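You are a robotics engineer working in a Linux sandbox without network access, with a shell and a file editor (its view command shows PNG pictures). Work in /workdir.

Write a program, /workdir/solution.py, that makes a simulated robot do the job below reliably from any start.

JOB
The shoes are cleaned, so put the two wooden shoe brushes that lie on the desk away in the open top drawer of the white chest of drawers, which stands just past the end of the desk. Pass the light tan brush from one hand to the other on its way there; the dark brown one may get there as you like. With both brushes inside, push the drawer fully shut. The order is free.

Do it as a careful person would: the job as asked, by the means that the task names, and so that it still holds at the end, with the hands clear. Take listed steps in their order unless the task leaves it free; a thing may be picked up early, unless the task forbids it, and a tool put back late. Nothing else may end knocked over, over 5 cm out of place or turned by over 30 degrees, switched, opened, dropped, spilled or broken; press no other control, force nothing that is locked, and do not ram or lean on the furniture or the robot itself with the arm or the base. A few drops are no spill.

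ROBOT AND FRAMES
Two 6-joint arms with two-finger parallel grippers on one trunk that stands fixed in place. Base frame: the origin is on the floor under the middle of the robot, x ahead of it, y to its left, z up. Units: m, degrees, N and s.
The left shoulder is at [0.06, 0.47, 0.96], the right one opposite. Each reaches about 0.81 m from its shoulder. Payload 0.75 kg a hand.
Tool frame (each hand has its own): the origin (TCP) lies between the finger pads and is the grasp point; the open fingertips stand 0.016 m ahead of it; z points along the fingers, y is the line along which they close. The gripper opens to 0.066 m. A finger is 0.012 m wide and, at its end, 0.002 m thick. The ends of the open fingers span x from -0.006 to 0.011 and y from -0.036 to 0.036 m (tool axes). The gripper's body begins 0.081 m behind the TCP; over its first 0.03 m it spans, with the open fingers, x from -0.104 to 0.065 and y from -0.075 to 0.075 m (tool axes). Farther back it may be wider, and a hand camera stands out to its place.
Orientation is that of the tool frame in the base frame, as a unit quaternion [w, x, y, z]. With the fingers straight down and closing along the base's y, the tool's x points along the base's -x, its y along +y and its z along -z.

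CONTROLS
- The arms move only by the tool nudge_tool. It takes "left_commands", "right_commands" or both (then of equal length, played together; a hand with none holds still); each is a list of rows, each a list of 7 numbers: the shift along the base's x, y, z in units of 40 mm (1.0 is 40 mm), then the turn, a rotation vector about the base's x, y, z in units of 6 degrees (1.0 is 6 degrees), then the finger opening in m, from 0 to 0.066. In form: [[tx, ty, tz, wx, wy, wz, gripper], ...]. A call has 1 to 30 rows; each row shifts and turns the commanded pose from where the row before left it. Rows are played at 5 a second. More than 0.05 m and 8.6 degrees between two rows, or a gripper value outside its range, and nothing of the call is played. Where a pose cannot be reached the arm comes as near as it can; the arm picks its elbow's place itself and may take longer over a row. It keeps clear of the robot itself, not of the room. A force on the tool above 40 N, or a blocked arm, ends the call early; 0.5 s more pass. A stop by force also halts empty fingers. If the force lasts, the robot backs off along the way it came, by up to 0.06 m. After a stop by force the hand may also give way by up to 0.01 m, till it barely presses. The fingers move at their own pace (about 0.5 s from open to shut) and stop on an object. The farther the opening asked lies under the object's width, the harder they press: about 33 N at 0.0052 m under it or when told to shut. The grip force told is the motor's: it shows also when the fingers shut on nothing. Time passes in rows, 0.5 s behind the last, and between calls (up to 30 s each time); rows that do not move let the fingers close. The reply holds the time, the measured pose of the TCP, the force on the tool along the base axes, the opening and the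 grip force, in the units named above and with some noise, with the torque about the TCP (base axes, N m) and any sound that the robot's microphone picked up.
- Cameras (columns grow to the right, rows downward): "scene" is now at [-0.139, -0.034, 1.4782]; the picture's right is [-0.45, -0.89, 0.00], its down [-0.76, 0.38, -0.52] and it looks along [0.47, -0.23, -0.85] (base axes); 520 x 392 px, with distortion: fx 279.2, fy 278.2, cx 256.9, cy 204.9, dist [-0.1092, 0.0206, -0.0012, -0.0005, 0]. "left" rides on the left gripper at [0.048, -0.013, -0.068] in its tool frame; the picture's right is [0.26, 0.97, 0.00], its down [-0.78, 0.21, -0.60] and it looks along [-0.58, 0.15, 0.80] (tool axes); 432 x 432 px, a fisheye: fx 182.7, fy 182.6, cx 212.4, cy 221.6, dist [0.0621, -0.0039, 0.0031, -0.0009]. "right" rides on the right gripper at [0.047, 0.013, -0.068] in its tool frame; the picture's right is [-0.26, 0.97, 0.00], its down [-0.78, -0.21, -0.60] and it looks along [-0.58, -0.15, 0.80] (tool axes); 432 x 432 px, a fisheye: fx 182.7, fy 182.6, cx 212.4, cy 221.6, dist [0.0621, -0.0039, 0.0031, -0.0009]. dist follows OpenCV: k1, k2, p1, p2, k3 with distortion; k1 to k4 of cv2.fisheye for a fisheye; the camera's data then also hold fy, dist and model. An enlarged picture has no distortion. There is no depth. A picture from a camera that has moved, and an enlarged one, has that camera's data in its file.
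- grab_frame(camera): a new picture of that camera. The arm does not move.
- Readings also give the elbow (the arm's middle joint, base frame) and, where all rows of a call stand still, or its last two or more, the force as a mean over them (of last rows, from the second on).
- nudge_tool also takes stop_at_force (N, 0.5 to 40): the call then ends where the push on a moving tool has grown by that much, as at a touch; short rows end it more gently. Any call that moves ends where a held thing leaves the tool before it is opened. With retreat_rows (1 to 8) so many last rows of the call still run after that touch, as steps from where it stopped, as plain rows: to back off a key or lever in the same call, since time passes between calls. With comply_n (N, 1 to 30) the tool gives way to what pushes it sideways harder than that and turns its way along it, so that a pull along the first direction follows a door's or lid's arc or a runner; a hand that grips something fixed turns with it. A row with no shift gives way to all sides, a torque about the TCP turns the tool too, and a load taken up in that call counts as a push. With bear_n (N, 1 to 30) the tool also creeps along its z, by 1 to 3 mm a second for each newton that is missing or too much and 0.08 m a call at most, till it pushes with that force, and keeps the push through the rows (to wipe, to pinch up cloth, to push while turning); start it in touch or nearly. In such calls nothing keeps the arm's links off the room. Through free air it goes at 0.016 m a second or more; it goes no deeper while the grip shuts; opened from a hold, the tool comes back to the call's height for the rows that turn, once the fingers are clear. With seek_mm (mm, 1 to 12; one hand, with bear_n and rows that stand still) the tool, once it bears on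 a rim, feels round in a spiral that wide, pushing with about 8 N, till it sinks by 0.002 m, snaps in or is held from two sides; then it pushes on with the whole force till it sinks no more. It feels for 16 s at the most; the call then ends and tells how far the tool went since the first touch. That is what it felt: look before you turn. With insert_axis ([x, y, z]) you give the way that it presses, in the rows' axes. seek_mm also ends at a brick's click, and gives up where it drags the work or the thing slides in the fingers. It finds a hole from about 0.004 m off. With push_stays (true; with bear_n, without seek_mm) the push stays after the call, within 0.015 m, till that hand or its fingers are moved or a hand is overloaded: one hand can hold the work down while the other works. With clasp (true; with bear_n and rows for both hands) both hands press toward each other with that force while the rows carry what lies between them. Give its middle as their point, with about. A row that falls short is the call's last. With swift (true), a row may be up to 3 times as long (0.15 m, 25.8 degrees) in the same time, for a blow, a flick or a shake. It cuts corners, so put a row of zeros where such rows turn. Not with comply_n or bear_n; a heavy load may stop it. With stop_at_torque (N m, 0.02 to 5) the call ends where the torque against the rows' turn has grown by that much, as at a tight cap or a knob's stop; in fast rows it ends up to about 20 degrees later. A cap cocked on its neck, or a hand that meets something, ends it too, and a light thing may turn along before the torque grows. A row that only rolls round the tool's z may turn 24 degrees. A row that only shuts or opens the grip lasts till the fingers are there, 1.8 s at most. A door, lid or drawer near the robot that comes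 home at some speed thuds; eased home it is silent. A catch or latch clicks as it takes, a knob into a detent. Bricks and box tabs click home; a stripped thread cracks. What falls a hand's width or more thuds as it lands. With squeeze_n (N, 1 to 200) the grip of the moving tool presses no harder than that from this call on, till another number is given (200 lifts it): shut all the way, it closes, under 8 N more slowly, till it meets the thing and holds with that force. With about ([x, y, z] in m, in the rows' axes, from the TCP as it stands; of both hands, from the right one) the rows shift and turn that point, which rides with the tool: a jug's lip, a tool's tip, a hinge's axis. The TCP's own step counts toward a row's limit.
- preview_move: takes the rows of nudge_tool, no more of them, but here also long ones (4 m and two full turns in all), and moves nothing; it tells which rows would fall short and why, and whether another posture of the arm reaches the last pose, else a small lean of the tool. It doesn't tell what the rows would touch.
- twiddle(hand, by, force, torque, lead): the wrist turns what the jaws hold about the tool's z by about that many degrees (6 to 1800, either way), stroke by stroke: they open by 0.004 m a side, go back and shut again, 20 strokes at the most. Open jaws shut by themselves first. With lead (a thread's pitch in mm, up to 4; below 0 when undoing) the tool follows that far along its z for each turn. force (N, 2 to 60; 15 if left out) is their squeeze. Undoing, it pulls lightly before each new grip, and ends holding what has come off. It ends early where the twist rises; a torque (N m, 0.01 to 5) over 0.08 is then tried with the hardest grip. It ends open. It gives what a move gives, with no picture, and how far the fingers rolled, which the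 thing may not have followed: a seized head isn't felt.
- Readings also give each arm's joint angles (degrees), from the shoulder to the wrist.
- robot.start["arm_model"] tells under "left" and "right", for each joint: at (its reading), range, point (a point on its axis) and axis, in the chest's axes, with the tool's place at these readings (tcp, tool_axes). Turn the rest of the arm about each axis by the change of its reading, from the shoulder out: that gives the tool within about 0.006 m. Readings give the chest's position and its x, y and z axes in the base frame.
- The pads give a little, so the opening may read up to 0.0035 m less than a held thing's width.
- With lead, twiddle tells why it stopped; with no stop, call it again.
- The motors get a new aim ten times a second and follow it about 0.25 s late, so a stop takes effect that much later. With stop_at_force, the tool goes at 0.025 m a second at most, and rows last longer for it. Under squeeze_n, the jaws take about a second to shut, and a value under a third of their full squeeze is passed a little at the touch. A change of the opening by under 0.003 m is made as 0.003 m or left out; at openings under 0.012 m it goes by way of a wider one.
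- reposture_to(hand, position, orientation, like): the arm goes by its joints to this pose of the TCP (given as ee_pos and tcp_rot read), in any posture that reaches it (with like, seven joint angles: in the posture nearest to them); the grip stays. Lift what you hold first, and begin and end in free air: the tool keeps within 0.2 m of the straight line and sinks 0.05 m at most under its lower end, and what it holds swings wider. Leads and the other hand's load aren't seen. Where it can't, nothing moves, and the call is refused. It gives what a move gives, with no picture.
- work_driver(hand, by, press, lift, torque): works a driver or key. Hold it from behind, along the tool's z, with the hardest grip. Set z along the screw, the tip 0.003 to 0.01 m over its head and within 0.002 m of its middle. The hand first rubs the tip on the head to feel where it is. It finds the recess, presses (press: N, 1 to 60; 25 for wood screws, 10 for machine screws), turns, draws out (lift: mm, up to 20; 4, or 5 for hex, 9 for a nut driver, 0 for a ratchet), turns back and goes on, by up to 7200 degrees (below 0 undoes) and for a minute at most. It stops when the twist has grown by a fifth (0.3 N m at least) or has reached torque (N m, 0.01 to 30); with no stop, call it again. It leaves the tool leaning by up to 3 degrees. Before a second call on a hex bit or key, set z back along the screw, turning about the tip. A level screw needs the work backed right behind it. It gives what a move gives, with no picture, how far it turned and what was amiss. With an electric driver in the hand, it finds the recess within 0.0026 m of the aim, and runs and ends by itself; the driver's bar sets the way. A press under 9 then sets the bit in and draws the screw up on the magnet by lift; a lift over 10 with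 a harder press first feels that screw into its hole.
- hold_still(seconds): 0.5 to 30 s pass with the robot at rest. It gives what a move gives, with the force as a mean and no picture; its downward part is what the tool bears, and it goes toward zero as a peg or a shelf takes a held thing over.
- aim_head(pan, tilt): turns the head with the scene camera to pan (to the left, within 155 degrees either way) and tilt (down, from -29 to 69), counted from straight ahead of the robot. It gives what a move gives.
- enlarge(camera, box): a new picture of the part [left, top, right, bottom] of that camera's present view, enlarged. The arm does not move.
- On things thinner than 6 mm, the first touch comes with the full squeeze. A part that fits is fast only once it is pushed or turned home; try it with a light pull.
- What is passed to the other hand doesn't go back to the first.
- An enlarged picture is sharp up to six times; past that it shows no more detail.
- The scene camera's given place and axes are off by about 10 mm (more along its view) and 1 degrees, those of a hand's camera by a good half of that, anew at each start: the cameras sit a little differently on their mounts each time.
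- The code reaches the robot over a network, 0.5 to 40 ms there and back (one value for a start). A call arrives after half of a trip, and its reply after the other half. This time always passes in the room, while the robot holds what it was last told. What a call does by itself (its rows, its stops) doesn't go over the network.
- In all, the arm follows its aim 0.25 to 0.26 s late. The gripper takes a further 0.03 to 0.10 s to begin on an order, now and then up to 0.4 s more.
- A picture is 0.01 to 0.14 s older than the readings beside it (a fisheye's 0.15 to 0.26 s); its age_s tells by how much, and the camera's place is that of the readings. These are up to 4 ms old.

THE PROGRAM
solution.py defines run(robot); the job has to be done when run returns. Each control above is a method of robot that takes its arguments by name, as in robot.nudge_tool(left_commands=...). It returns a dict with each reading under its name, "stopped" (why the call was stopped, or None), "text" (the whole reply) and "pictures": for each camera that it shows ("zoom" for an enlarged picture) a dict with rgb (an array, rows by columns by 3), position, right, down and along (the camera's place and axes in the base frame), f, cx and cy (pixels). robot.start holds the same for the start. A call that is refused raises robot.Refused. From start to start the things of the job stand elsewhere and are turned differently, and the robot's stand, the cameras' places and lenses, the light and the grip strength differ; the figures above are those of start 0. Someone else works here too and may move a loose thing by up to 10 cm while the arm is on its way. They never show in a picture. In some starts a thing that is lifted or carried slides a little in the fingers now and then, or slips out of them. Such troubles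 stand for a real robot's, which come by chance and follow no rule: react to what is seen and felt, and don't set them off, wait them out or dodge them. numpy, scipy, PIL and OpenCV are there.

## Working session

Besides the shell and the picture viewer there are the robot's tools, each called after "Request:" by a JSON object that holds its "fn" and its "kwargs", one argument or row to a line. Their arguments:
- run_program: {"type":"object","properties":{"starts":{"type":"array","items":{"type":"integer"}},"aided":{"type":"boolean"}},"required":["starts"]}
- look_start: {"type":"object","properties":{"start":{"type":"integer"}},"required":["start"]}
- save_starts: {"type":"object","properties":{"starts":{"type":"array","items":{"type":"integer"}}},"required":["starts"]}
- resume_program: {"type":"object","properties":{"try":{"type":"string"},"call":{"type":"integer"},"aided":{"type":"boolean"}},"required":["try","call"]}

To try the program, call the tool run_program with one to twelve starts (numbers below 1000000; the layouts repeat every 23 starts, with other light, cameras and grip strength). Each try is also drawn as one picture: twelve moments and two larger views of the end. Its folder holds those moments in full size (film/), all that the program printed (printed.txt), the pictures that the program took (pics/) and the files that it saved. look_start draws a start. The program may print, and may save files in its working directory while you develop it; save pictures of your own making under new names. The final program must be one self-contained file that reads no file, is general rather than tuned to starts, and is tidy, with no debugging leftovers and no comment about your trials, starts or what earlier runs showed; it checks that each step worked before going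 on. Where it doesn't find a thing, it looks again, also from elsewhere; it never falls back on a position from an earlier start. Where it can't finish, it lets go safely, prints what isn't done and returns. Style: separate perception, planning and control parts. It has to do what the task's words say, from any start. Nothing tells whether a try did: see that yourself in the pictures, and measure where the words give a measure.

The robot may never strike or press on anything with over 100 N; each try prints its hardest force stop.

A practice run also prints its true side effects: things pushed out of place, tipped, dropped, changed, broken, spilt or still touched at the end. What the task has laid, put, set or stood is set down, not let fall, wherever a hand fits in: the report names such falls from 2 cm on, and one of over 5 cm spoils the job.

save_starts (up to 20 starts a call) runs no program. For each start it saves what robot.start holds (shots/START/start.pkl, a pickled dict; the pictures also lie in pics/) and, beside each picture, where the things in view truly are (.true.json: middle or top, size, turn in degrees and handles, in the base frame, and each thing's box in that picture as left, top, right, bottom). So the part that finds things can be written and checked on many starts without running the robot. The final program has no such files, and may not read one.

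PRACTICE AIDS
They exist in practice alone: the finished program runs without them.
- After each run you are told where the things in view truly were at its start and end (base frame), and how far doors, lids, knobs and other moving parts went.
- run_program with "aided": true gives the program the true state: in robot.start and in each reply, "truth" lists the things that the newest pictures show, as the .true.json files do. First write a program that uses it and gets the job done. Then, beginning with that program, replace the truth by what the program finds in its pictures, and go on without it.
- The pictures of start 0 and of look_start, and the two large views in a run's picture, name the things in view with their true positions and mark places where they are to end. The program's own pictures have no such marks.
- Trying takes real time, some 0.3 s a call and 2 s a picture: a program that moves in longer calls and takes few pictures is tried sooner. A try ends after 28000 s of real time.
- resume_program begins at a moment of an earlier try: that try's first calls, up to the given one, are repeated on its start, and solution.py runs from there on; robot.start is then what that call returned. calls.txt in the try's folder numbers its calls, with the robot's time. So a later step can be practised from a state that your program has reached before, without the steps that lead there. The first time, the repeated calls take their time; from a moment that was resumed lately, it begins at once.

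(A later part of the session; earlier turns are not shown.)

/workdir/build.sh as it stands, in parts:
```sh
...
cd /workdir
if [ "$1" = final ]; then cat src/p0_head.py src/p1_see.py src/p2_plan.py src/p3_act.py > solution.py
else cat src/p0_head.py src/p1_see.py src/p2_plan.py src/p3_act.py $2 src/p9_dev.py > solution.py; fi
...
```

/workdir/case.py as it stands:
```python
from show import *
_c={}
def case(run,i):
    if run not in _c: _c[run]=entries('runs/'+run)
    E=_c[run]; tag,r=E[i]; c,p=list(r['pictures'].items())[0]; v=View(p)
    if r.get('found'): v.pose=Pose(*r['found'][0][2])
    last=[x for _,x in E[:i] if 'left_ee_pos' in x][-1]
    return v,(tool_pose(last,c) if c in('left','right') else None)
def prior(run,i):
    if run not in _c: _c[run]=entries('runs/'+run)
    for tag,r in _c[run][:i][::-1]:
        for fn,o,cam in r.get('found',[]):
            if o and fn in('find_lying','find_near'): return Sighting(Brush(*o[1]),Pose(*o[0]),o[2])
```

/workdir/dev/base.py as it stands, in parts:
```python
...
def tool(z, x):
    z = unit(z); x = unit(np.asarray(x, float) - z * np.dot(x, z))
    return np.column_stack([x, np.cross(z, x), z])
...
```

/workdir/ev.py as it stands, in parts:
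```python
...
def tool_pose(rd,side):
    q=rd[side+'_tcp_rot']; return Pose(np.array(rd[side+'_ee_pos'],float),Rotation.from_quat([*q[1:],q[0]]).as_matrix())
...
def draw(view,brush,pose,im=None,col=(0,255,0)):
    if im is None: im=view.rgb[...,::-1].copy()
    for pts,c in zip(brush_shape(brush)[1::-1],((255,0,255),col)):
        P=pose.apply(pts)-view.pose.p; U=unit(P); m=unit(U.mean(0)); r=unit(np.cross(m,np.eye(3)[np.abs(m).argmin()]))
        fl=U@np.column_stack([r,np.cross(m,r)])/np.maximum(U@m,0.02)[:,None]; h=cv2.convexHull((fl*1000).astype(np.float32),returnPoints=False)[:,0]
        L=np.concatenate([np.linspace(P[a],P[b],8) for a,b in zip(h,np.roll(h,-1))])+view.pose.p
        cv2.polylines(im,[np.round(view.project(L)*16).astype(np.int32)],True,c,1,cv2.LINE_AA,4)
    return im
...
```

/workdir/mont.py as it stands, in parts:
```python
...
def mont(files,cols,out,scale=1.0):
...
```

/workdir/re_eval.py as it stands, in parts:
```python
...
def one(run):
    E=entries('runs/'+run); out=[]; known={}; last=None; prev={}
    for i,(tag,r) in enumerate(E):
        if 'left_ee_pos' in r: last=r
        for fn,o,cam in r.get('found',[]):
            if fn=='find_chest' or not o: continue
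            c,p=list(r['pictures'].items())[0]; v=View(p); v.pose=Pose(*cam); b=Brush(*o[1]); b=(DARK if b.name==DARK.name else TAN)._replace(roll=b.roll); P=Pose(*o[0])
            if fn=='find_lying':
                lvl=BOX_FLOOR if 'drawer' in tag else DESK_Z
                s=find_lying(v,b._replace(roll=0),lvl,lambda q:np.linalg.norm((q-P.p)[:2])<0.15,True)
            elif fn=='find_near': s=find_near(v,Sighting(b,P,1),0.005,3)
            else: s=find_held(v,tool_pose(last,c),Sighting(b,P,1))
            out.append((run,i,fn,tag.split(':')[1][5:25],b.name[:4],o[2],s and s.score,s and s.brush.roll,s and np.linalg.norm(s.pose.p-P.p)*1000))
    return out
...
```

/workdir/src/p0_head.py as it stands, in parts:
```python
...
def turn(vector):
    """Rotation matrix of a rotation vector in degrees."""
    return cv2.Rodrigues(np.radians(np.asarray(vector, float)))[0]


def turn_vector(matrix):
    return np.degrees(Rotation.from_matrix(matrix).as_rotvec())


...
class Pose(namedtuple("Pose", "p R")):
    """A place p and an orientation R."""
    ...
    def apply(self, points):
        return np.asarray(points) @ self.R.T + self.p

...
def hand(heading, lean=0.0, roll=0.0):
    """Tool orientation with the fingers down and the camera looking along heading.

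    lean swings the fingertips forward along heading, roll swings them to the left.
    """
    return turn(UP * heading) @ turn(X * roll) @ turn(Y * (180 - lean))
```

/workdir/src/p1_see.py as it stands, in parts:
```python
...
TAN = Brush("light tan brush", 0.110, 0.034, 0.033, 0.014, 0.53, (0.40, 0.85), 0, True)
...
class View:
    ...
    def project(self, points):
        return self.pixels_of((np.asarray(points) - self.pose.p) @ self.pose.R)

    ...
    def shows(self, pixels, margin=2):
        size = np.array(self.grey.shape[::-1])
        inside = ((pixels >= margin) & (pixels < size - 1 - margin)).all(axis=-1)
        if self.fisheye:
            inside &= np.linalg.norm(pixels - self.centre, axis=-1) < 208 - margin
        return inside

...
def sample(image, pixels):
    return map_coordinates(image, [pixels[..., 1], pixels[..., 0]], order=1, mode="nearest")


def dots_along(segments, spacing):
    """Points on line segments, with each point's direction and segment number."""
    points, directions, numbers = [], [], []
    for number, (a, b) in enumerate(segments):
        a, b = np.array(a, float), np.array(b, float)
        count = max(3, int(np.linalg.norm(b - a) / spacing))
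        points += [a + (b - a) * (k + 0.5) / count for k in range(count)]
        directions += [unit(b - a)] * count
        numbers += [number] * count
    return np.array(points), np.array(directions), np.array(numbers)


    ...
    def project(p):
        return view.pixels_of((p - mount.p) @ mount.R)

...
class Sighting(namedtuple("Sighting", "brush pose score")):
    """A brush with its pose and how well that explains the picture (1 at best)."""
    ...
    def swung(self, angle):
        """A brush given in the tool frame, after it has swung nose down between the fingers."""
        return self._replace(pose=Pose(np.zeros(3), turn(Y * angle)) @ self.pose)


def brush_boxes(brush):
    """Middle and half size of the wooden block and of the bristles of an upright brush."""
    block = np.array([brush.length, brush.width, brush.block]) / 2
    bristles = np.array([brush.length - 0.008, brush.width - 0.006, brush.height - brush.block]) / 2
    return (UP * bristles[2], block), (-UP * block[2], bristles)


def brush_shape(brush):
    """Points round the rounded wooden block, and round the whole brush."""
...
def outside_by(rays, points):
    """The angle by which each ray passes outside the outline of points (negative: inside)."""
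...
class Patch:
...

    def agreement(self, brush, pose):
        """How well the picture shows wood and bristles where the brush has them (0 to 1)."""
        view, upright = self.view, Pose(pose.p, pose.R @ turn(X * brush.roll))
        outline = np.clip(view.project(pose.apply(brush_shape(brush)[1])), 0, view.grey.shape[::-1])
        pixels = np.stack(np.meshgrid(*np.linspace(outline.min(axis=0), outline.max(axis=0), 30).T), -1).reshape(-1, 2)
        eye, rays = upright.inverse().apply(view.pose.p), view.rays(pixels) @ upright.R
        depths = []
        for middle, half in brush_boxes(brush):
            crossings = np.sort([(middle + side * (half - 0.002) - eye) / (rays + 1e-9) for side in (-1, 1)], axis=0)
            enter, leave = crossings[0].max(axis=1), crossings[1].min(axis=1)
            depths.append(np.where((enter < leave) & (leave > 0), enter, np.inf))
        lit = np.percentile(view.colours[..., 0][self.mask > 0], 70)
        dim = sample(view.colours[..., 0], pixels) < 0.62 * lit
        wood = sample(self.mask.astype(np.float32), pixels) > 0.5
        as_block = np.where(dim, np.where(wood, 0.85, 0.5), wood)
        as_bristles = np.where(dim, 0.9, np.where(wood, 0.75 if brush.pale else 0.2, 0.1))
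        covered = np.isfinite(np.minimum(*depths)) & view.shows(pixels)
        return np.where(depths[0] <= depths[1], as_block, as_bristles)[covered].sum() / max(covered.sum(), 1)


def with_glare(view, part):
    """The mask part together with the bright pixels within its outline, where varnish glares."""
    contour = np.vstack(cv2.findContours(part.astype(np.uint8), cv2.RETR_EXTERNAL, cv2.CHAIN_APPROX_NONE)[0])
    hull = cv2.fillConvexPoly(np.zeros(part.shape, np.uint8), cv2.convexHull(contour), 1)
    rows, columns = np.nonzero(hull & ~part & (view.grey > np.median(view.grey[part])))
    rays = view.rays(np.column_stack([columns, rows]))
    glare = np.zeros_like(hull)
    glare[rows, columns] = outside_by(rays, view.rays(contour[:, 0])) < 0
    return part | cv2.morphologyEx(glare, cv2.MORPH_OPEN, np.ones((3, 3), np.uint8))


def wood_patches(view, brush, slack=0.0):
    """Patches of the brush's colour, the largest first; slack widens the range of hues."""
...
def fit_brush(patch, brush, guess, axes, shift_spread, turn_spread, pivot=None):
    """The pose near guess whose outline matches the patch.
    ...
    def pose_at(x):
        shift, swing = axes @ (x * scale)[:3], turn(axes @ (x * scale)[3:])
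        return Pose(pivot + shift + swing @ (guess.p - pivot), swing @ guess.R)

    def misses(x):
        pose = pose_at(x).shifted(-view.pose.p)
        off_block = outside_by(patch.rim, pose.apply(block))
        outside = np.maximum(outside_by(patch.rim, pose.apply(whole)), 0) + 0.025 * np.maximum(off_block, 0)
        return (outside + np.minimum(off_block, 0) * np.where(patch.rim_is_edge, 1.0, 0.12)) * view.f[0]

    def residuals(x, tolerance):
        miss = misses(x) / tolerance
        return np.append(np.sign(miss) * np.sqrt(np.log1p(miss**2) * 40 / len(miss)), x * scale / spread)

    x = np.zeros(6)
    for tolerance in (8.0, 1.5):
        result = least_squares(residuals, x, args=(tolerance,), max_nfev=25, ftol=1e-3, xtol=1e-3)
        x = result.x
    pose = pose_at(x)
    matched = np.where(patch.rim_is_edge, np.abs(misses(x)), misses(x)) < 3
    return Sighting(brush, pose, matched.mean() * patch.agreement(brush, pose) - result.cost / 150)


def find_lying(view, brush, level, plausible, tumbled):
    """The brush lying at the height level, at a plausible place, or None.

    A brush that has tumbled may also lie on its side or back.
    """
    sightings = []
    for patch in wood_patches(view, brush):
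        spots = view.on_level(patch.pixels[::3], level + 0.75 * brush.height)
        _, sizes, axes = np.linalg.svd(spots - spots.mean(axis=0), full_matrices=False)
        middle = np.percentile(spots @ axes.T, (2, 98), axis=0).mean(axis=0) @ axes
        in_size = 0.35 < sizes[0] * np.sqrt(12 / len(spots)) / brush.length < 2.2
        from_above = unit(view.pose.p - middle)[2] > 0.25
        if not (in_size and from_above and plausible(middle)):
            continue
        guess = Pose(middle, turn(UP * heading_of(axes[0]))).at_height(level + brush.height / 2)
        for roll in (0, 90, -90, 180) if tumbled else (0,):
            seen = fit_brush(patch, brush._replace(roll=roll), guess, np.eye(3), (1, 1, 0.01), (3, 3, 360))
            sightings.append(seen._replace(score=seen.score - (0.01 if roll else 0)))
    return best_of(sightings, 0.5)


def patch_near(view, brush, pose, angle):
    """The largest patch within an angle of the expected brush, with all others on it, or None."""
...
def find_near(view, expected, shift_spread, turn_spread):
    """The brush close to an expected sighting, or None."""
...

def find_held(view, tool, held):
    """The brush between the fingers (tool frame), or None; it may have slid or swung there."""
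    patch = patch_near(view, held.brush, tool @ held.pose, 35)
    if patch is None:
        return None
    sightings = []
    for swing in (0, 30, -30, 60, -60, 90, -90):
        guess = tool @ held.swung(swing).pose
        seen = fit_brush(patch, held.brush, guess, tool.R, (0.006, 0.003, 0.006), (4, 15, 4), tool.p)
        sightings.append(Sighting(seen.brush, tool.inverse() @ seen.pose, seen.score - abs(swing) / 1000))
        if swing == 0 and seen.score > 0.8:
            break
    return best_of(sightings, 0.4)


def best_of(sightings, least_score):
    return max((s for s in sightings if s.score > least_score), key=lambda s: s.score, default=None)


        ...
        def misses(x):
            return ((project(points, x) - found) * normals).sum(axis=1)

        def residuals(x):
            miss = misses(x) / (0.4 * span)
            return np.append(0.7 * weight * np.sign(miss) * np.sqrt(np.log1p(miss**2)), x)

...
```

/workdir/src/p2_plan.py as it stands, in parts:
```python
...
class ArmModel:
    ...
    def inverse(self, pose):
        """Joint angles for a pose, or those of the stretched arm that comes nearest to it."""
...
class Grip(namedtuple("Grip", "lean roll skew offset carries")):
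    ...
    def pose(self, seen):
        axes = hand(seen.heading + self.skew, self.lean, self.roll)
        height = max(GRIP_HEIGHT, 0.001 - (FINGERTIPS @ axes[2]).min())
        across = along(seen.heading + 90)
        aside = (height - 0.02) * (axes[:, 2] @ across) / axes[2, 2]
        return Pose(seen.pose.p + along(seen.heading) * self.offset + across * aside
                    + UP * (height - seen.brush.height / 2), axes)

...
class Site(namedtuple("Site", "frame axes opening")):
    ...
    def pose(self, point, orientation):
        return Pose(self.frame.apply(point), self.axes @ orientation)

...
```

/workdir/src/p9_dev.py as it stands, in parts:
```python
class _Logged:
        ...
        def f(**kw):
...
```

```bash
cd /workdir; python3 show.py 013_start12 96 200 6 0.6 | cut -c1-150 | grep -v "release<recover"
```

```text
96 steer<straddle<pick l n4 d[-1 4 -38] p[577 553 763] o66.0 g0 F[-18 0 6] q[70 -43 69 118]
97 steer<straddle<pick l n1 d[5 1 0] p[581 554 761] o66.0 g0 F[-20 0 7] q[69 -43 69 118]
99 look<straddle<pick find_near ligh r0 [580 589 756] h92 pitch-2 s0.91 T[590 586 766] -90
100 fingers<pick l n2 d[0 0 0] p[582 554 761] o32.6 g31 F[-15 1 5] q[68 -43 69 118]
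101 rise<pick l n8 d[-5 -1 176] p[578 556 913] o32.6 g31 F[-2 1 -9] q[64 -40 84 104]
103 look<check_hold<pick find_held ligh r0 [11 1 26] h-170 pitch76 s0.52
104 travel<put_back<pick l n3 d[-1 47 0] p[579 600 915] o32.6 g31 F[26 -2 -2] q[65 -41 81 100]
106 look<check_hold<put_back find_held ligh r0 [-7 -3 8] h-166 pitch39 s0.49
107 steer<lay_down<put_back l n2 d[0 -22 0] p[580 582 917] o32.6 g31 F[26 -1 -3] q[66 -41 80 104]
108 steer<lay_down<put_back l n1 d[0 -4 -2] p[579 578 915] o32.6 g31 F[27 -1 -2] q[67 -41 80 104]
109 lay_down<put_back<pick l n4 d[-2 2 -62] p[578 577 877] o32.6 g31 F[4 -1 5] q[71 -42 75 108]
110 feel_towards<lay_down<put_back l n19 d[0 0 -90] p[576 578 784] o32.6 g30 F[-4 0 5] q[73 -44 67 116]
111 steer<lay_down<put_back l n1 d[4 1 -12] p[578 578 770] o32.6 g31 F[-22 0 6] q[71 -44 67 116]
112 lay_down<put_back<pick l n3 d[2 1 -10] p[580 578 760] o32.6 g32 F[-22 1 7] q[70 -44 67 117]
113 fingers<release<lay_down l n2 d[0 0 0] p[580 578 760] o66.0 g0 F[-13 0 4] q[70 -44 67 117]
114 rise<lay_down<put_back l n8 d[-5 -1 195] p[577 580 933] o66.0 g0 F[-3 1 -8] q[65 -41 84 101]
117 travel<survey<pick l n27 d[-59 -5 -20] p[520 573 923] o66.0 g0 F[18 3 0] q[94 1 56 -1]
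119 look<survey<pick find_lying ligh r0 [592 606 767] h92 pitch-1 s0.96 T[587 610 766] -92
120 travel<hover<pick l n29 d[72 0 -87] p[590 574 847] o66.0 g0 F[-23 2 2] q[68 -42 74 109]
122 look<look_again<hover find_lying ligh r0 [578 608 757] h-90 pitch3 s0.96 T[587 610 766] -92
123 steer<straddle<pick l n4 d[-12 1 -46] p[581 574 806] o66.0 g0 F[5 0 4] q[73 -44 68 114]
124 steer<straddle<pick l n1 d[-3 0 -5] p[578 574 800] o66.0 g0 F[7 -1 4] q[74 -44 67 114]
126 look<look_again<straddle find_lying ligh r0 [577 611 756] h-89 pitch3 s0.93 T[587 610 766] -92
127 steer<straddle<pick l n4 d[-1 4 -37] p[573 576 762] o66.0 g0 F[-14 -1 6] q[74 -45 65 117]
128 steer<straddle<pick l n1 d[4 2 1] p[578 577 761] o66.0 g0 F[-20 1 6] q[72 -45 65 117]
130 look<straddle<pick find_near ligh r0 [577 614 756] h90 pitch-2 s0.91 T[587 610 766] -92
131 fingers<pick l n2 d[0 0 0] p[578 578 761] o33.0 g31 F[-4 0 4] q[72 -45 65 117]
132 rise<pick l n7 d[-4 -2 173] p[572 580 912] o0.0 g22 F[7 -1 2] q[70 -41 80 102] STOP stopped in row 7 (left hand): the held thing left 
135 travel<survey<pick l n27 d[-54 15 18] p[520 595 923] o66.0 g0 F[19 5 0] q[93 1 56 0]
137 look<survey<pick find_lying ligh r0 [581 525 774] h-88 pitch1 s0.96 T[574 528 766] -92
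138 travel<hover<pick l n30 d[64 -104 -79] p[581 494 855] o66.0 g0 F[-24 5 2] q[67 -39 80 115]
140 look<look_again<hover find_lying ligh r0 [564 525 758] h-90 pitch3 s0.97 T[574 528 766] -92
141 steer<hover<pick l n2 d[-16 -2 -21] p[564 491 825] o66.0 g0 F[16 -4 -3] q[73 -40 76 118]
142 steer<hover<pick l n1 d[1 0 9] p[562 491 826] o66.0 g0 F[23 -5 -7] q[74 -40 75 118]
144 look<look_again<hover find_lying ligh r0 [564 527 758] h-89 pitch3 s0.95 T[574 528 766] -92
145 steer<straddle<pick l n2 d[2 3 -24] p[569 491 824] o66.0 g0 F[5 -3 5] q[75 -41 73 120]
146 steer<straddle<pick l n2 d[-5 3 -22] p[562 496 801] o66.0 g0 F[-13 2 5] q[75 -41 73 120]
147 steer<straddle<pick l n1 d[2 -2 1] p[562 495 800] o66.0 g0 F[-18 4 4] q[74 -41 73 120]
149 look<look_again<straddle find_lying ligh r0 [564 529 757] h-89 pitch3 s0.94 T[574 528 766] -92
150 steer<straddle<pick l n4 d[1 1 -37] p[562 495 764] o66.0 g0 F[-19 3 6] q[74 -41 70 123]
151 steer<straddle<pick l n1 d[3 1 0] p[566 495 762] o66.0 g0 F[-20 4 6] q[72 -42 71 123]
153 look<straddle<pick find_near ligh r0 [563 521 758] h90 pitch-2 s0.62 T[574 528 766] -92
154 fingers<pick l n2 d[0 0 0] p[566 495 762] o33.0 g31 F[-11 1 6] q[72 -42 71 123]
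155 rise<pick l n7 d[-3 0 173] p[563 497 913] o33.0 g31 F[-2 2 -10] q[69 -40 86 110]
157 look<check_hold<pick find_held ligh r0 [-8 -3 12] h-167 pitch40 s0.48
158 travel<put_back<pick l n2 d[-3 12 0] p[561 506 917] o33.0 g31 F[25 -6 -2] q[71 -40 84 109]
160 look<check_hold<put_back find_held ligh r0 [-8 -3 10] h-167 pitch38 s0.49
161 steer<lay_down<put_back l n1 d[1 3 0] p[564 508 918] o33.0 g31 F[25 -6 -3] q[71 -40 83 109]
162 lay_down<put_back<pick l n4 d[-2 -1 -62] p[563 508 877] o33.0 g31 F[4 -1 4] q[75 -40 77 114]
163 feel_towards<lay_down<put_back l n18 d[0 0 -90] p[562 508 785] o33.0 g31 F[-1 0 4] q[77 -43 69 122]
164 steer<lay_down<put_back l n1 d[1 0 -11] p[559 509 772] o33.0 g31 F[-20 3 5] q[77 -43 69 122]
165 lay_down<put_back<pick l n3 d[4 0 -11] p[562 508 763] o33.0 g31 F[-19 3 9] q[75 -43 68 122]
166 fingers<release<lay_down l n2 d[0 0 0] p[563 508 762] o66.0 g0 F[-17 3 6] q[75 -43 68 123]
167 rise<lay_down<put_back l n8 d[-4 0 194] p[561 510 935] o66.0 g0 F[-2 0 -9] q[69 -40 86 106]
170 travel<survey<pick l n28 d[-59 14 -20] p[504 522 926] o66.0 g0 F[18 2 0] q[100 2 54 -1]
172 look<survey<pick find_lying ligh r0 [576 536 768] h-88 pitch1 s0.96 T[572 541 766] -92
173 travel<hover<pick l n30 d[73 -19 -85] p[575 504 850] o66.0 g0 F[-22 6 2] q[70 -40 78 115]
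175 look<look_again<hover find_lying ligh r0 [562 538 758] h-90 pitch3 s0.96 T[572 541 766] -92
176 steer<straddle<pick l n4 d[-13 1 -48] p[564 505 806] o66.0 g0 F[6 -2 5] q[76 -42 72 120]
177 steer<straddle<pick l n1 d[-1 0 -4] p[562 504 802] o66.0 g0 F[6 -2 4] q[77 -42 70 120]
179 look<look_again<straddle find_lying ligh r0 [561 542 757] h-89 pitch3 s0.94 T[572 541 766] -92
180 steer<straddle<pick l n4 d[-1 4 -37] p[556 508 762] o66.0 g0 F[-18 2 7] q[77 -43 68 123]
181 steer<straddle<pick l n1 d[5 1 1] p[561 509 764] o66.0 g0 F[-19 2 7] q[76 -43 68 123]
183 look<straddle<pick find_near ligh r0 [560 532 758] h90 pitch-3 s0.51 T[572 541 766] -92
184 fingers<pick l n2 d[0 0 0] p[563 509 764] o33.0 g31 F[-12 2 6] q[75 -43 68 123]
185 rise<pick l n8 d[-4 0 173] p[561 511 913] o33.0 g31 F[-2 2 -10] q[71 -40 84 109]
187 look<check_hold<pick find_held:None
188 travel<pass_to_right l n29 d[-175 -588 -5] p[390 -74 912] o33.0 g32 F[9 -15 0] q[74 5 29 -5]
190 look<check_hold<pass_to_right find_held ligh r0 [-15 0 23] h-179 pitch46 s0.77
191 travel<pass_to_right r n24 d[90 292 -92] p[450 -183 956] o65.6 g0 F[-14 -8 -2] q[73 14 82 89]
193 look<offered<pass_to_right find_near ligh r0 [401 -116 898] h-59 pitch-4 s0.95 T[402 -111 899] 118
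194 steer<pass_to_right r n4 d[-20 19 -24] p[432 -161 931] o65.6 g0 F[6 3 5] q[78 14 75 89]
195 steer<pass_to_right r n1 d[-2 -3 1] p[430 -162 929] o65.6 g0 F[8 6 2] q[78 14 75 89]
196 steer<pass_to_right r n1 d[0 -2 4] p[428 -163 928] o65.6 g0 F[4 4 -2] q[78 14 76 89]
198 look<offered<pass_to_right find_near ligh r0 [399 -114 896] h-58 pitch-4 s0.98 T[402 -111 900] 118
199 steer<pass_to_right r n4 d[-11 21 -28] p[418 -144 912] o65.6 g0 F[4 2 4] q[82 15 70 90]
200 steer<pass_to_right r n1 d[-1 2 -11] p[416 -143 902] o65.6 g0 F[2 0 5] q[82 15 69 90]
```

View /workdir/v/a.png

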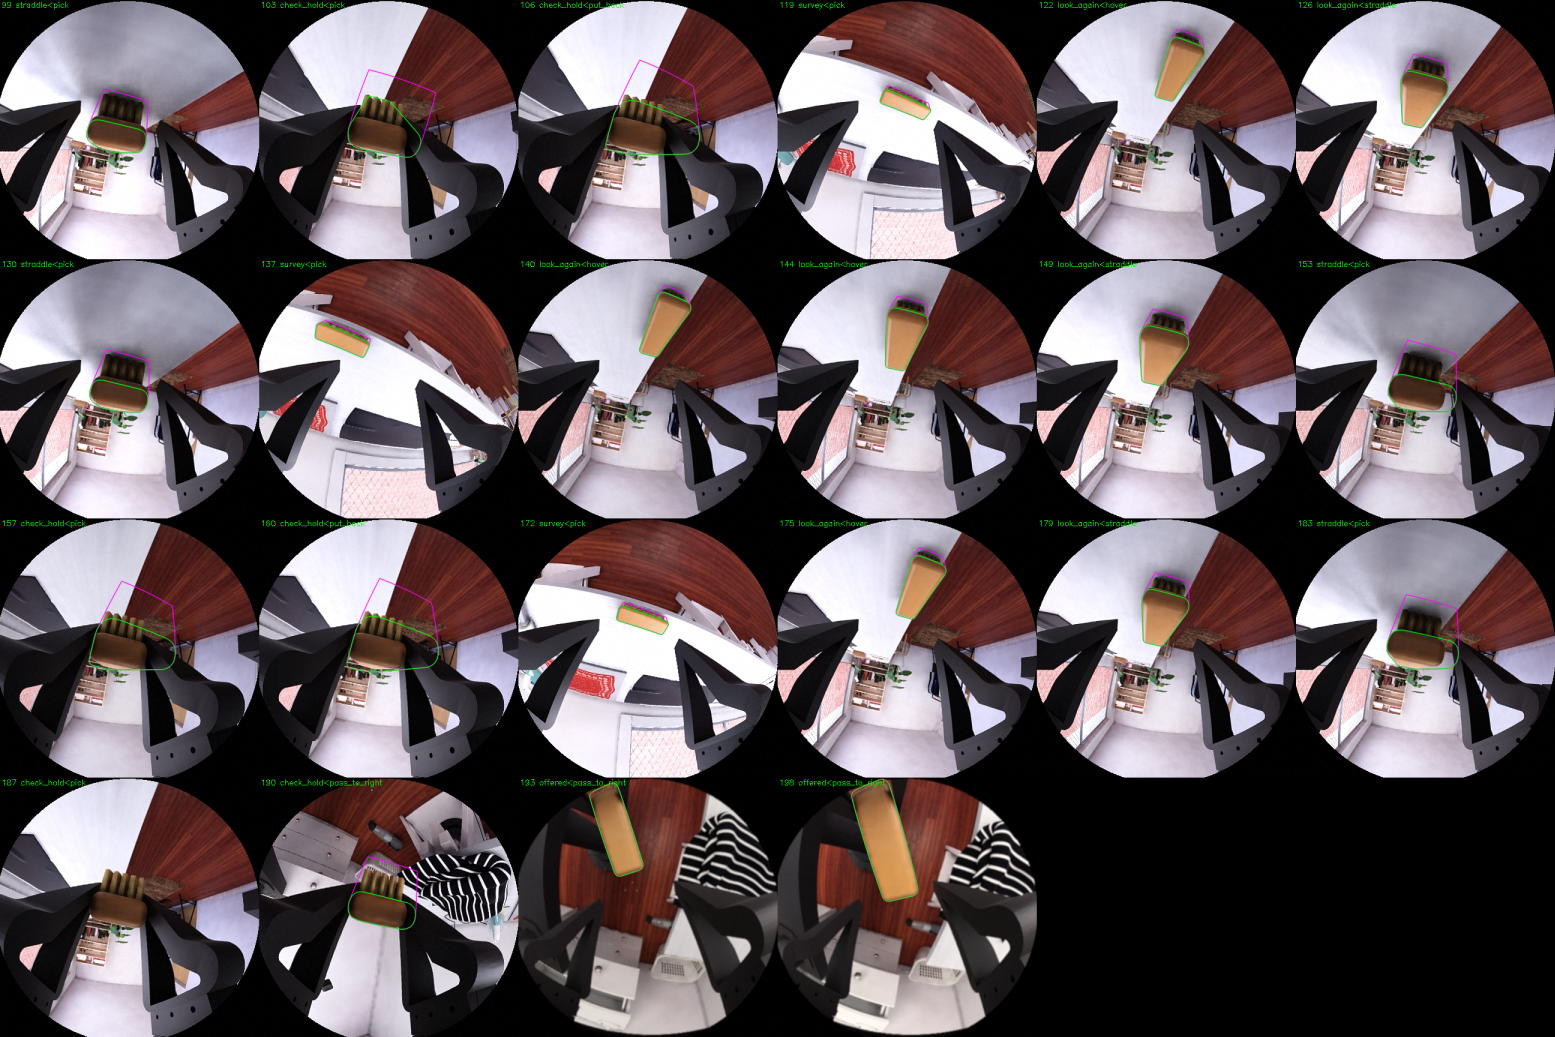

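```bash
cd /workdir && python3 - <<'E'
p='src/p1_see.py'; s=open(p).read()
a=s.index('    def agreement(self, brush, pose):'); b=s.index('def with_glare')
s=s[:a]+'''    def agreement(self, brush, pose):
        """How well the picture shows wood and bristles where the brush has them, and no wood round it."""
        view, upright = self.view, Pose(pose.p, pose.R @ turn(X * brush.roll))
        whole = pose.apply(brush_shape(brush)[1])
        outline = np.clip(view.project(whole), 0, view.grey.shape[::-1])
        columns, rows = np.linspace(outline.min(axis=0) - 6, outline.max(axis=0) + 6, 36).T
        pixels = np.array(list(itertools.product(columns, rows)))
        eye, rays = upright.inverse().apply(view.pose.p), view.rays(pixels)
        depths = []
        for middle, half in brush_boxes(brush):
            walls = middle + np.outer((-1, 1), half - 0.002)
            near, far = np.sort((walls - eye)[:, None] / (rays @ upright.R + 1e-9), axis=0)
            enter, leave = near.max(axis=1), far.min(axis=1)
            depths.append(np.where((enter < leave) & (leave > 0), enter, np.inf))
        lit = np.percentile(view.colours[..., 0][self.mask > 0], 70)
        dim = sample(view.colours[..., 0], pixels) < 0.62 * lit
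        wood = sample(self.mask.astype(np.float32), pixels) > 0.5
        as_block = np.where(dim, np.where(wood, 0.85, 0.5), wood)
        as_bristles = np.where(dim, 0.9, np.where(wood, 0.75 if brush.pale else 0.2, 0.1))
        covered = np.isfinite(np.minimum(*depths)) & view.shows(pixels)
        beside = np.abs(outside_by(rays, whole - view.pose.p) * view.f[0] - 4) < 2.5
        return mean_of(np.where(depths[0] <= depths[1], as_block, as_bristles)[covered]) * mean_of(~wood[beside])


'''+s[b:]
s=s.replace('''def dots_along(''','''def mean_of(values):
    return values.sum() / max(len(values), 1)


def dots_along(''')
a=s.index('    x = np.zeros(6)\n    for tolerance in (8.0, 1.5)'); b=s.index('def find_lying(')
s=s[:a]+'''    def settled(tolerances):
        x = np.zeros(6)
        for tolerance in tolerances:
            x = least_squares(residuals, x, args=(tolerance,), max_nfev=25, ftol=1e-3, xtol=1e-3).x
        miss = np.where(patch.rim_is_edge, np.abs(misses(x)), misses(x))
        matched = mean_of(np.where(miss < 3, 1, np.where(miss < 15, 0, 0.5)))  # far rim may be clutter
        strain = np.sum((x * scale / spread)**2)
        return Sighting(brush, pose_at(x), matched * patch.agreement(brush, pose_at(x)) - strain / 300)

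    bold = settled((8.0, 1.5))
    return bold if bold.score > 0.85 else best_of([bold, settled((1.5,))], -np.inf)


'''+s[b:]
open(p,'w').write(s)
E
cat > t.py <<'E'
from case import *
ims=[];ms=[]
for run,i,b,k in (('013_start12',103,TAN,1),('013_start12',157,TAN,1),('013_start12',153,TAN,0),('013_start12',183,TAN,0),('012_start0',80,TAN,1),('013_start12',190,TAN,1)):
    v,T=case(run,i); im=v.rgb[...,::-1].copy(); m=im.copy()
    for p in wood_patches(v,b,0.06):
        m[p.mask>0]=(0,255,0)
        for u,e in zip(v.project(v.pose.p+p.rim),p.rim_is_edge): cv2.circle(m,tuple(u.round().astype(int)),1,(0,0,255) if e else (255,0,0),-1)
    pr=prior(run,i); t0=time.time()
    if not k:
        s=find_near(v,pr._replace(brush=b),.005,3); print(run,i,pr.pose.p.round(3),s and (s.pose.p.round(3),round(s.score,2)))
        if s: draw(v,b,s.pose,im)
    else:
        held=Sighting(b,Pose(hand(0,40).T@np.array([0.033,0,-0.0065]),hand(0,40).T),1)
        s=find_held(v,T,held)
        if s: L=s.pose; print(run,i,round(s.score,2),L.inverse().p.round(3),round(np.degrees(np.arctan2(L.R[2,0],-L.R[0,0]))),time.time()-t0); draw(v,b,T@s.pose,im)
        else: print(run,i,None)
    ims.append(im[40:300,90:350]); ms.append(m[40:300,90:350])
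mont(ims+ms,6,'v/a.png',1.1)
E
python3 t.py
```

```text
013_start12 103 0.56 [-0.022 -0.002  0.017] 76 0.8701057434082031
013_start12 157 0.52 [-0.013 -0.003  0.002] 43 0.8317182064056396
013_start12 153 [0.564 0.529 0.757] (array([0.563, 0.522, 0.758]), np.float64(0.72))
013_start12 183 [0.561 0.542 0.757] (array([0.56 , 0.533, 0.758]), np.float64(0.67))
012_start0 80 0.75 [-0.045 -0.001  0.017] 103 0.7907993793487549
013_start12 190 0.86 [-0.034  0.     0.005] 46 0.04479789733886719
```

View /workdir/v/a.png

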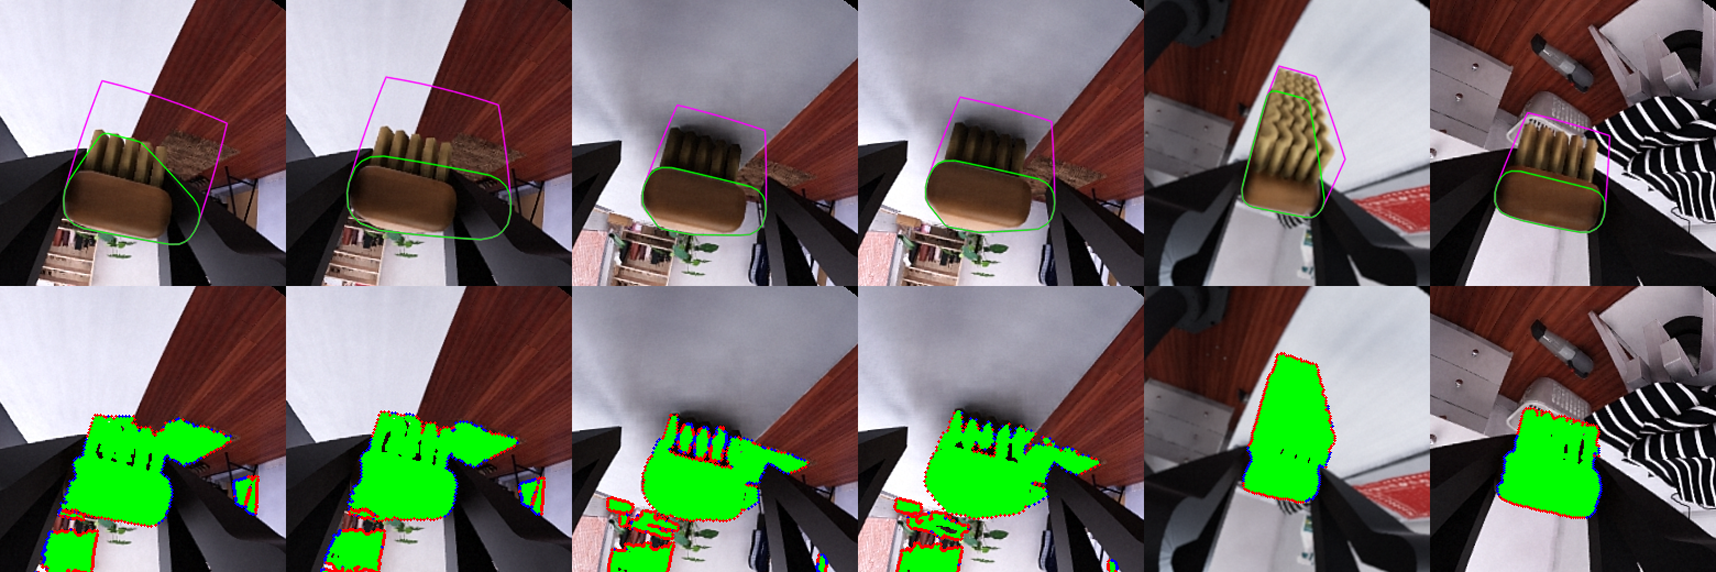

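```bash
cd /workdir && python3 - <<'E'
p='src/p1_see.py'; s=open(p).read()
a=s.index('    def residuals(x, tolerance):'); b=s.index('def find_lying(')
s=s[:a]+'''    def residuals(x, tolerance, heeded):
        miss = misses(x)[heeded] / tolerance
        return np.append(np.sign(miss) * np.sqrt(np.log1p(miss**2) * 40 / len(heeded)), x * scale / spread)

    def settled(tolerances, farthest):
        x = np.zeros(6)
        for tolerance in tolerances:
            heeded = misses(x) < farthest
            x = least_squares(residuals, x, args=(tolerance, heeded), max_nfev=25, ftol=1e-3, xtol=1e-3).x
        miss = np.where(patch.rim_is_edge, np.abs(misses(x)), misses(x))
        matched = mean_of(np.where(miss < 3, 1, np.where(miss < 12, 0, 0.6)))
        strain = np.sum((x * scale / spread)**2)
        return Sighting(brush, pose_at(x), matched * patch.agreement(brush, pose_at(x)) - strain / 300)

    # The second fit leaves out far rim, which may belong to brown things in the background.
    bold = settled((8.0, 1.5), np.inf)
    return bold if bold.score > 0.85 else best_of([bold, settled((1.5, 1.5), 6)], -np.inf)


'''+s[b:]
s=s.replace("covered = np.isfinite(np.minimum(*depths)) & view.shows(pixels)","covered = np.isfinite(np.minimum(*depths)) & view.shows(pixels)")
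open(p,'w').write(s)
E
python3 t.py
```

```text
013_start12 103 0.61 [-0.031 -0.     0.012] 79 0.8707220554351807
013_start12 157 0.59 [-0.029 -0.     0.003] 42 0.8693690299987793
013_start12 153 [0.564 0.529 0.757] (array([0.563, 0.525, 0.758]), np.float64(0.76))
013_start12 183 [0.561 0.542 0.757] (array([0.561, 0.538, 0.757]), np.float64(0.69))
012_start0 80 0.75 [-0.045 -0.001  0.017] 103 0.7801787853240967
013_start12 190 0.86 [-0.034  0.     0.005] 46 0.04161953926086426
```

View /workdir/v/a.png

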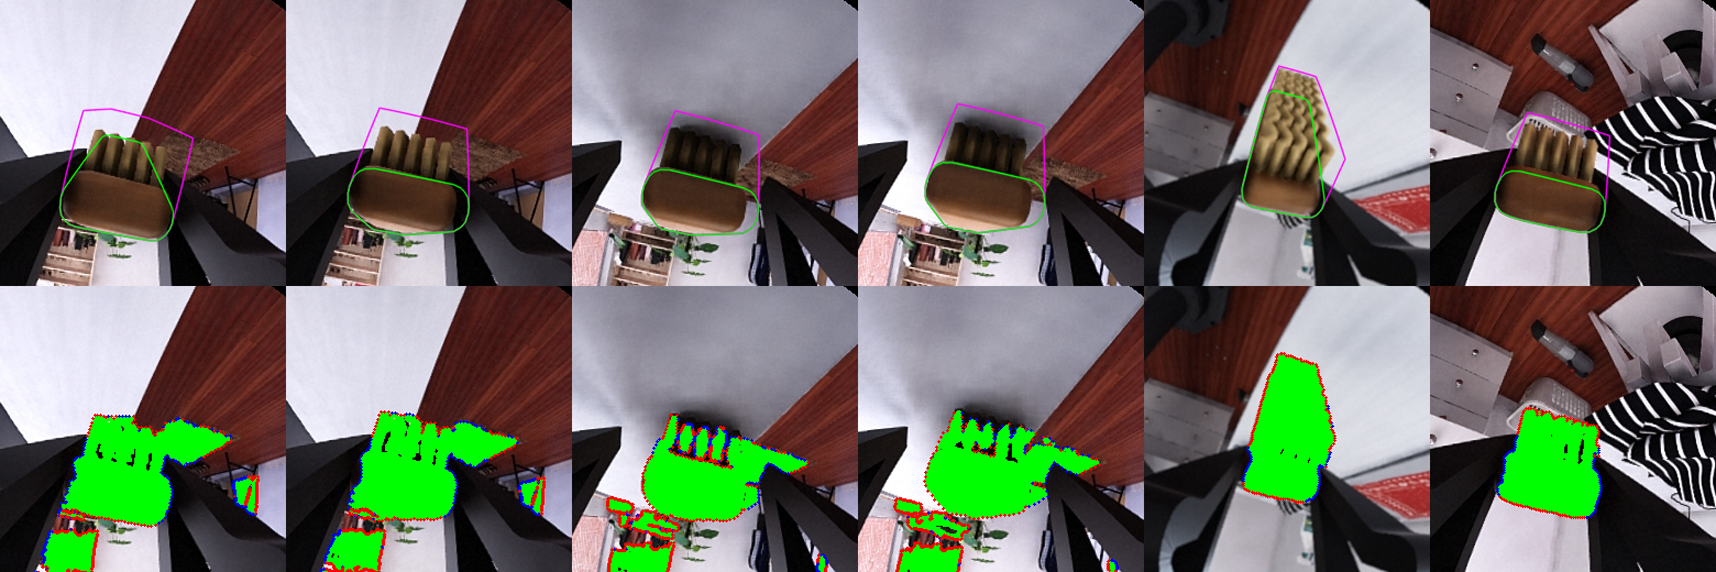

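```bash
cd /workdir && python3 - <<'E'
p='src/p1_see.py'; s=open(p).read()
a=s.index('        off_block = outside_by(patch.rim, pose.apply(block))'); b=s.index('    def residuals(x, tolerance, heeded)')
s=s[:a]+'''        off_block, off_whole = (outside_by(patch.rim, pose.apply(part)) * view.f[0] for part in (block, whole))
        on_bristles = np.maximum(np.minimum(off_block, -off_whole) if brush.pale else 0.2 * off_block, 0)
        within = np.minimum(off_block, 0) * np.where(patch.rim_is_edge, 1.0, 0.12)
        return np.maximum(off_whole, 0) + 0.15 * on_bristles + within

'''+s[b:]
a=s.index('def find_held('); b=s.index('def best_of(')
s=s[:a]+'''def find_held(view, tool, held, shift_spread, turn_spread):
    """The brush between the fingers of a tool, or None; it may have slid or swung there."""
    patch = patch_near(view, held.brush, tool @ held.pose, 35)
    if patch is None:
        return None
    sightings = []
    for swing in (0, 30, -30, 60, -60, 90, -90):
        guess = tool @ held.swung(swing).pose
        seen = fit_brush(patch, held.brush, guess, tool.R, shift_spread, (turn_spread, 15, turn_spread), tool.p)
        change = abs(turn_vector((tool.R @ held.pose.R).T @ seen.pose.R)[1])
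        sightings.append(seen._replace(score=seen.score - min(change / 300, 0.1)))
        if sightings[0].score > 0.8:
            break
    return best_of(sightings, 0.55)


'''+s[b:]
open(p,'w').write(s)
E
sed -i 's/s=find_held(v,T,held)/s=find_held(v,T,held,(0.006,0.003,0.006),4); s=s and s._replace(pose=T.inverse()@s.pose)/' t.py; python3 t.py
python3 - <<'E'
s=open('/workdir/re_eval.py').read()
s=s.replace("else: s=find_held(v,tool_pose(last,c),Sighting(b,P,1))","""else:
                T=tool_pose(last,c)
                if P.p[2]>0.3: P=T.inverse()@P
                if c=='left' and (o[2]<0.8): P=Pose(hand(0,40).T@np.array([0.033,0,-0.0065]),hand(0,40).T)
                s=find_held(v,T,Sighting(b,P,1),(0.006,0.003,0.006),4); s=s and s._replace(pose=T.inverse()@s.pose)""")
open('/workdir/re_eval.py','w').write(s)
E
python3 re_eval.py '011*' '012*' '013*' | grep -v "012_start0.*put_back"
```

```text
013_start12 103 0.61 [-0.034 -0.001  0.001] 43 0.8779857158660889
013_start12 157 0.64 [-0.036 -0.     0.003] 42 0.8440320491790771
013_start12 153 [0.564 0.529 0.757] (array([0.563, 0.525, 0.757]), np.float64(0.67))
013_start12 183 [0.561 0.542 0.757] (array([0.561, 0.534, 0.758]), np.float64(0.62))
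012_start0 80 0.71 [-0.048 -0.001  0.013] 104 0.7834358215332031
013_start12 190 0.86 [-0.039  0.     0.005] 46 0.048117876052856445
011_start29 81 find_held check_hold<pass_to_r ligh 0.9 0.89 0 7.98
011_start3 80 find_held check_hold<pass_to_r ligh 0.89 0.89 0 7.0
012_start0 80 find_held check_hold<pick ligh 0.53 0.71 0 48.91
012_start12 78 find_lying straddle<turn_on_des dark 0.64 0.93 0 11.34
012_start12 91 find_lying straddle<turn_on_des dark 0.6 0.93 0 9.46
012_start12 118 find_lying straddle<turn_on_des dark 0.63 0.94 0 7.48
012_start12 151 find_held check_hold<pass_to_r ligh 0.9 0.88 0 8.84
012_start16 90 find_held check_hold<pass_to_r ligh 0.91 0.89 0 5.65
012_start32 81 find_held check_hold<pass_to_r ligh 0.92 0.89 0 8.72
013_start1 73 find_held check_hold<stow dark 0.57 None None None
013_start12 103 find_held check_hold<pick ligh 0.52 0.61 0 3.57
013_start12 106 find_held check_hold<put_back ligh 0.49 0.62 0 5.3
013_start12 153 find_near straddle<pick ligh 0.62 0.65 0 1.04
013_start12 157 find_held check_hold<pick ligh 0.48 0.64 0 3.75
013_start12 160 find_held check_hold<put_back ligh 0.49 0.63 0 7.87
013_start12 183 find_near straddle<pick ligh 0.51 0.63 0 2.11
013_start12 190 find_held check_hold<pass_to_r ligh 0.77 0.86 0 5.89
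013_start15 90 find_lying look_again<straddle ligh 0.91 0.93 0 7.49
013_start20 45 find_held check_hold<pick dark 0.58 0.76 0 6.76
('find_held', 'check_hold<pass_to_r', 'ligh') 15 old [0.77 0.89] new [0.86 0.87 0.89]
('find_held', 'check_hold<pick', 'dark') 15 old [0.58 0.89] new [0.65 0.76 0.93]
('find_held', 'check_hold<pick', 'ligh') 16 old [0.48 0.86] new [0.61 0.68 0.89]
('find_held', 'check_hold<put_back', 'ligh') 14 old [0.49 0.55] new [0.62 0.65 0.7 ]
('find_held', 'check_hold<stow', 'dark') 16 old [0.57 0.86] new [0.   0.79 0.92]
('find_held', 'check_hold<stow', 'ligh') 15 old [0.87 0.96] new [0.84 0.91 0.97]
('find_lying', '_views<search_desk<s', 'dark') 18 old [0.83 0.92] new [0.82 0.83 0.87]
('find_lying', '_views<search_desk<s', 'ligh') 18 old [0.66 0.89] new [0.67 0.75 0.84]
('find_lying', 'look_again<hover', 'dark') 10 old [0.91 0.96] new [0.91 0.94 0.97]
('find_lying', 'look_again<hover', 'ligh') 16 old [0.95 0.97] new [0.95 0.96 0.97]
('find_lying', 'look_again<straddle', 'dark') 9 old [0.91 0.95] new [0.93 0.94 0.96]
('find_lying', 'look_again<straddle', 'ligh') 15 old [0.89 0.94] new [0.91 0.93 0.95]
('find_lying', 'spot_in_drawer<stow', 'dark') 16 old [0.98 0.99] new [0.98 0.98 0.99]
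('find_lying', 'spot_in_drawer<stow', 'ligh') 15 old [0.98 0.98] new [0.98 0.98 0.98]
('find_lying', 'straddle<pick', 'dark') 24 old [0.71 0.98] new [0.95 0.97 0.99]
('find_lying', 'straddle<pick', 'ligh') 31 old [0.68 0.97] new [0.9  0.94 0.97]
('find_lying', 'straddle<turn_on_des', 'dark') 16 old [0.6  0.86] new [0.89 0.91 0.96]
('find_lying', 'straddle<turn_on_des', 'ligh') 18 old [0.92 0.97] new [0.94 0.95 0.96]
('find_lying', 'survey<pick', 'dark') 37 old [0.93 0.96] new [0.93 0.95 0.95]
('find_lying', 'survey<pick', 'ligh') 43 old [0.93 0.96] new [0.93 0.95 0.96]
('find_near', 'offered<pass_to_righ', 'ligh') 54 old [0.8  0.95] new [0.84 0.95 0.97]
('find_near', 'straddle<pick', 'dark') 19 old [0.45 0.93] new [0.8  0.9  0.95]
('find_near', 'straddle<pick', 'ligh') 22 old [0.51 0.93] new [0.63 0.71 0.93]
('find_near', 'straddle<turn_on_des', 'ligh') 1 old [0.92 0.92] new [0.93 0.93 0.93]
```

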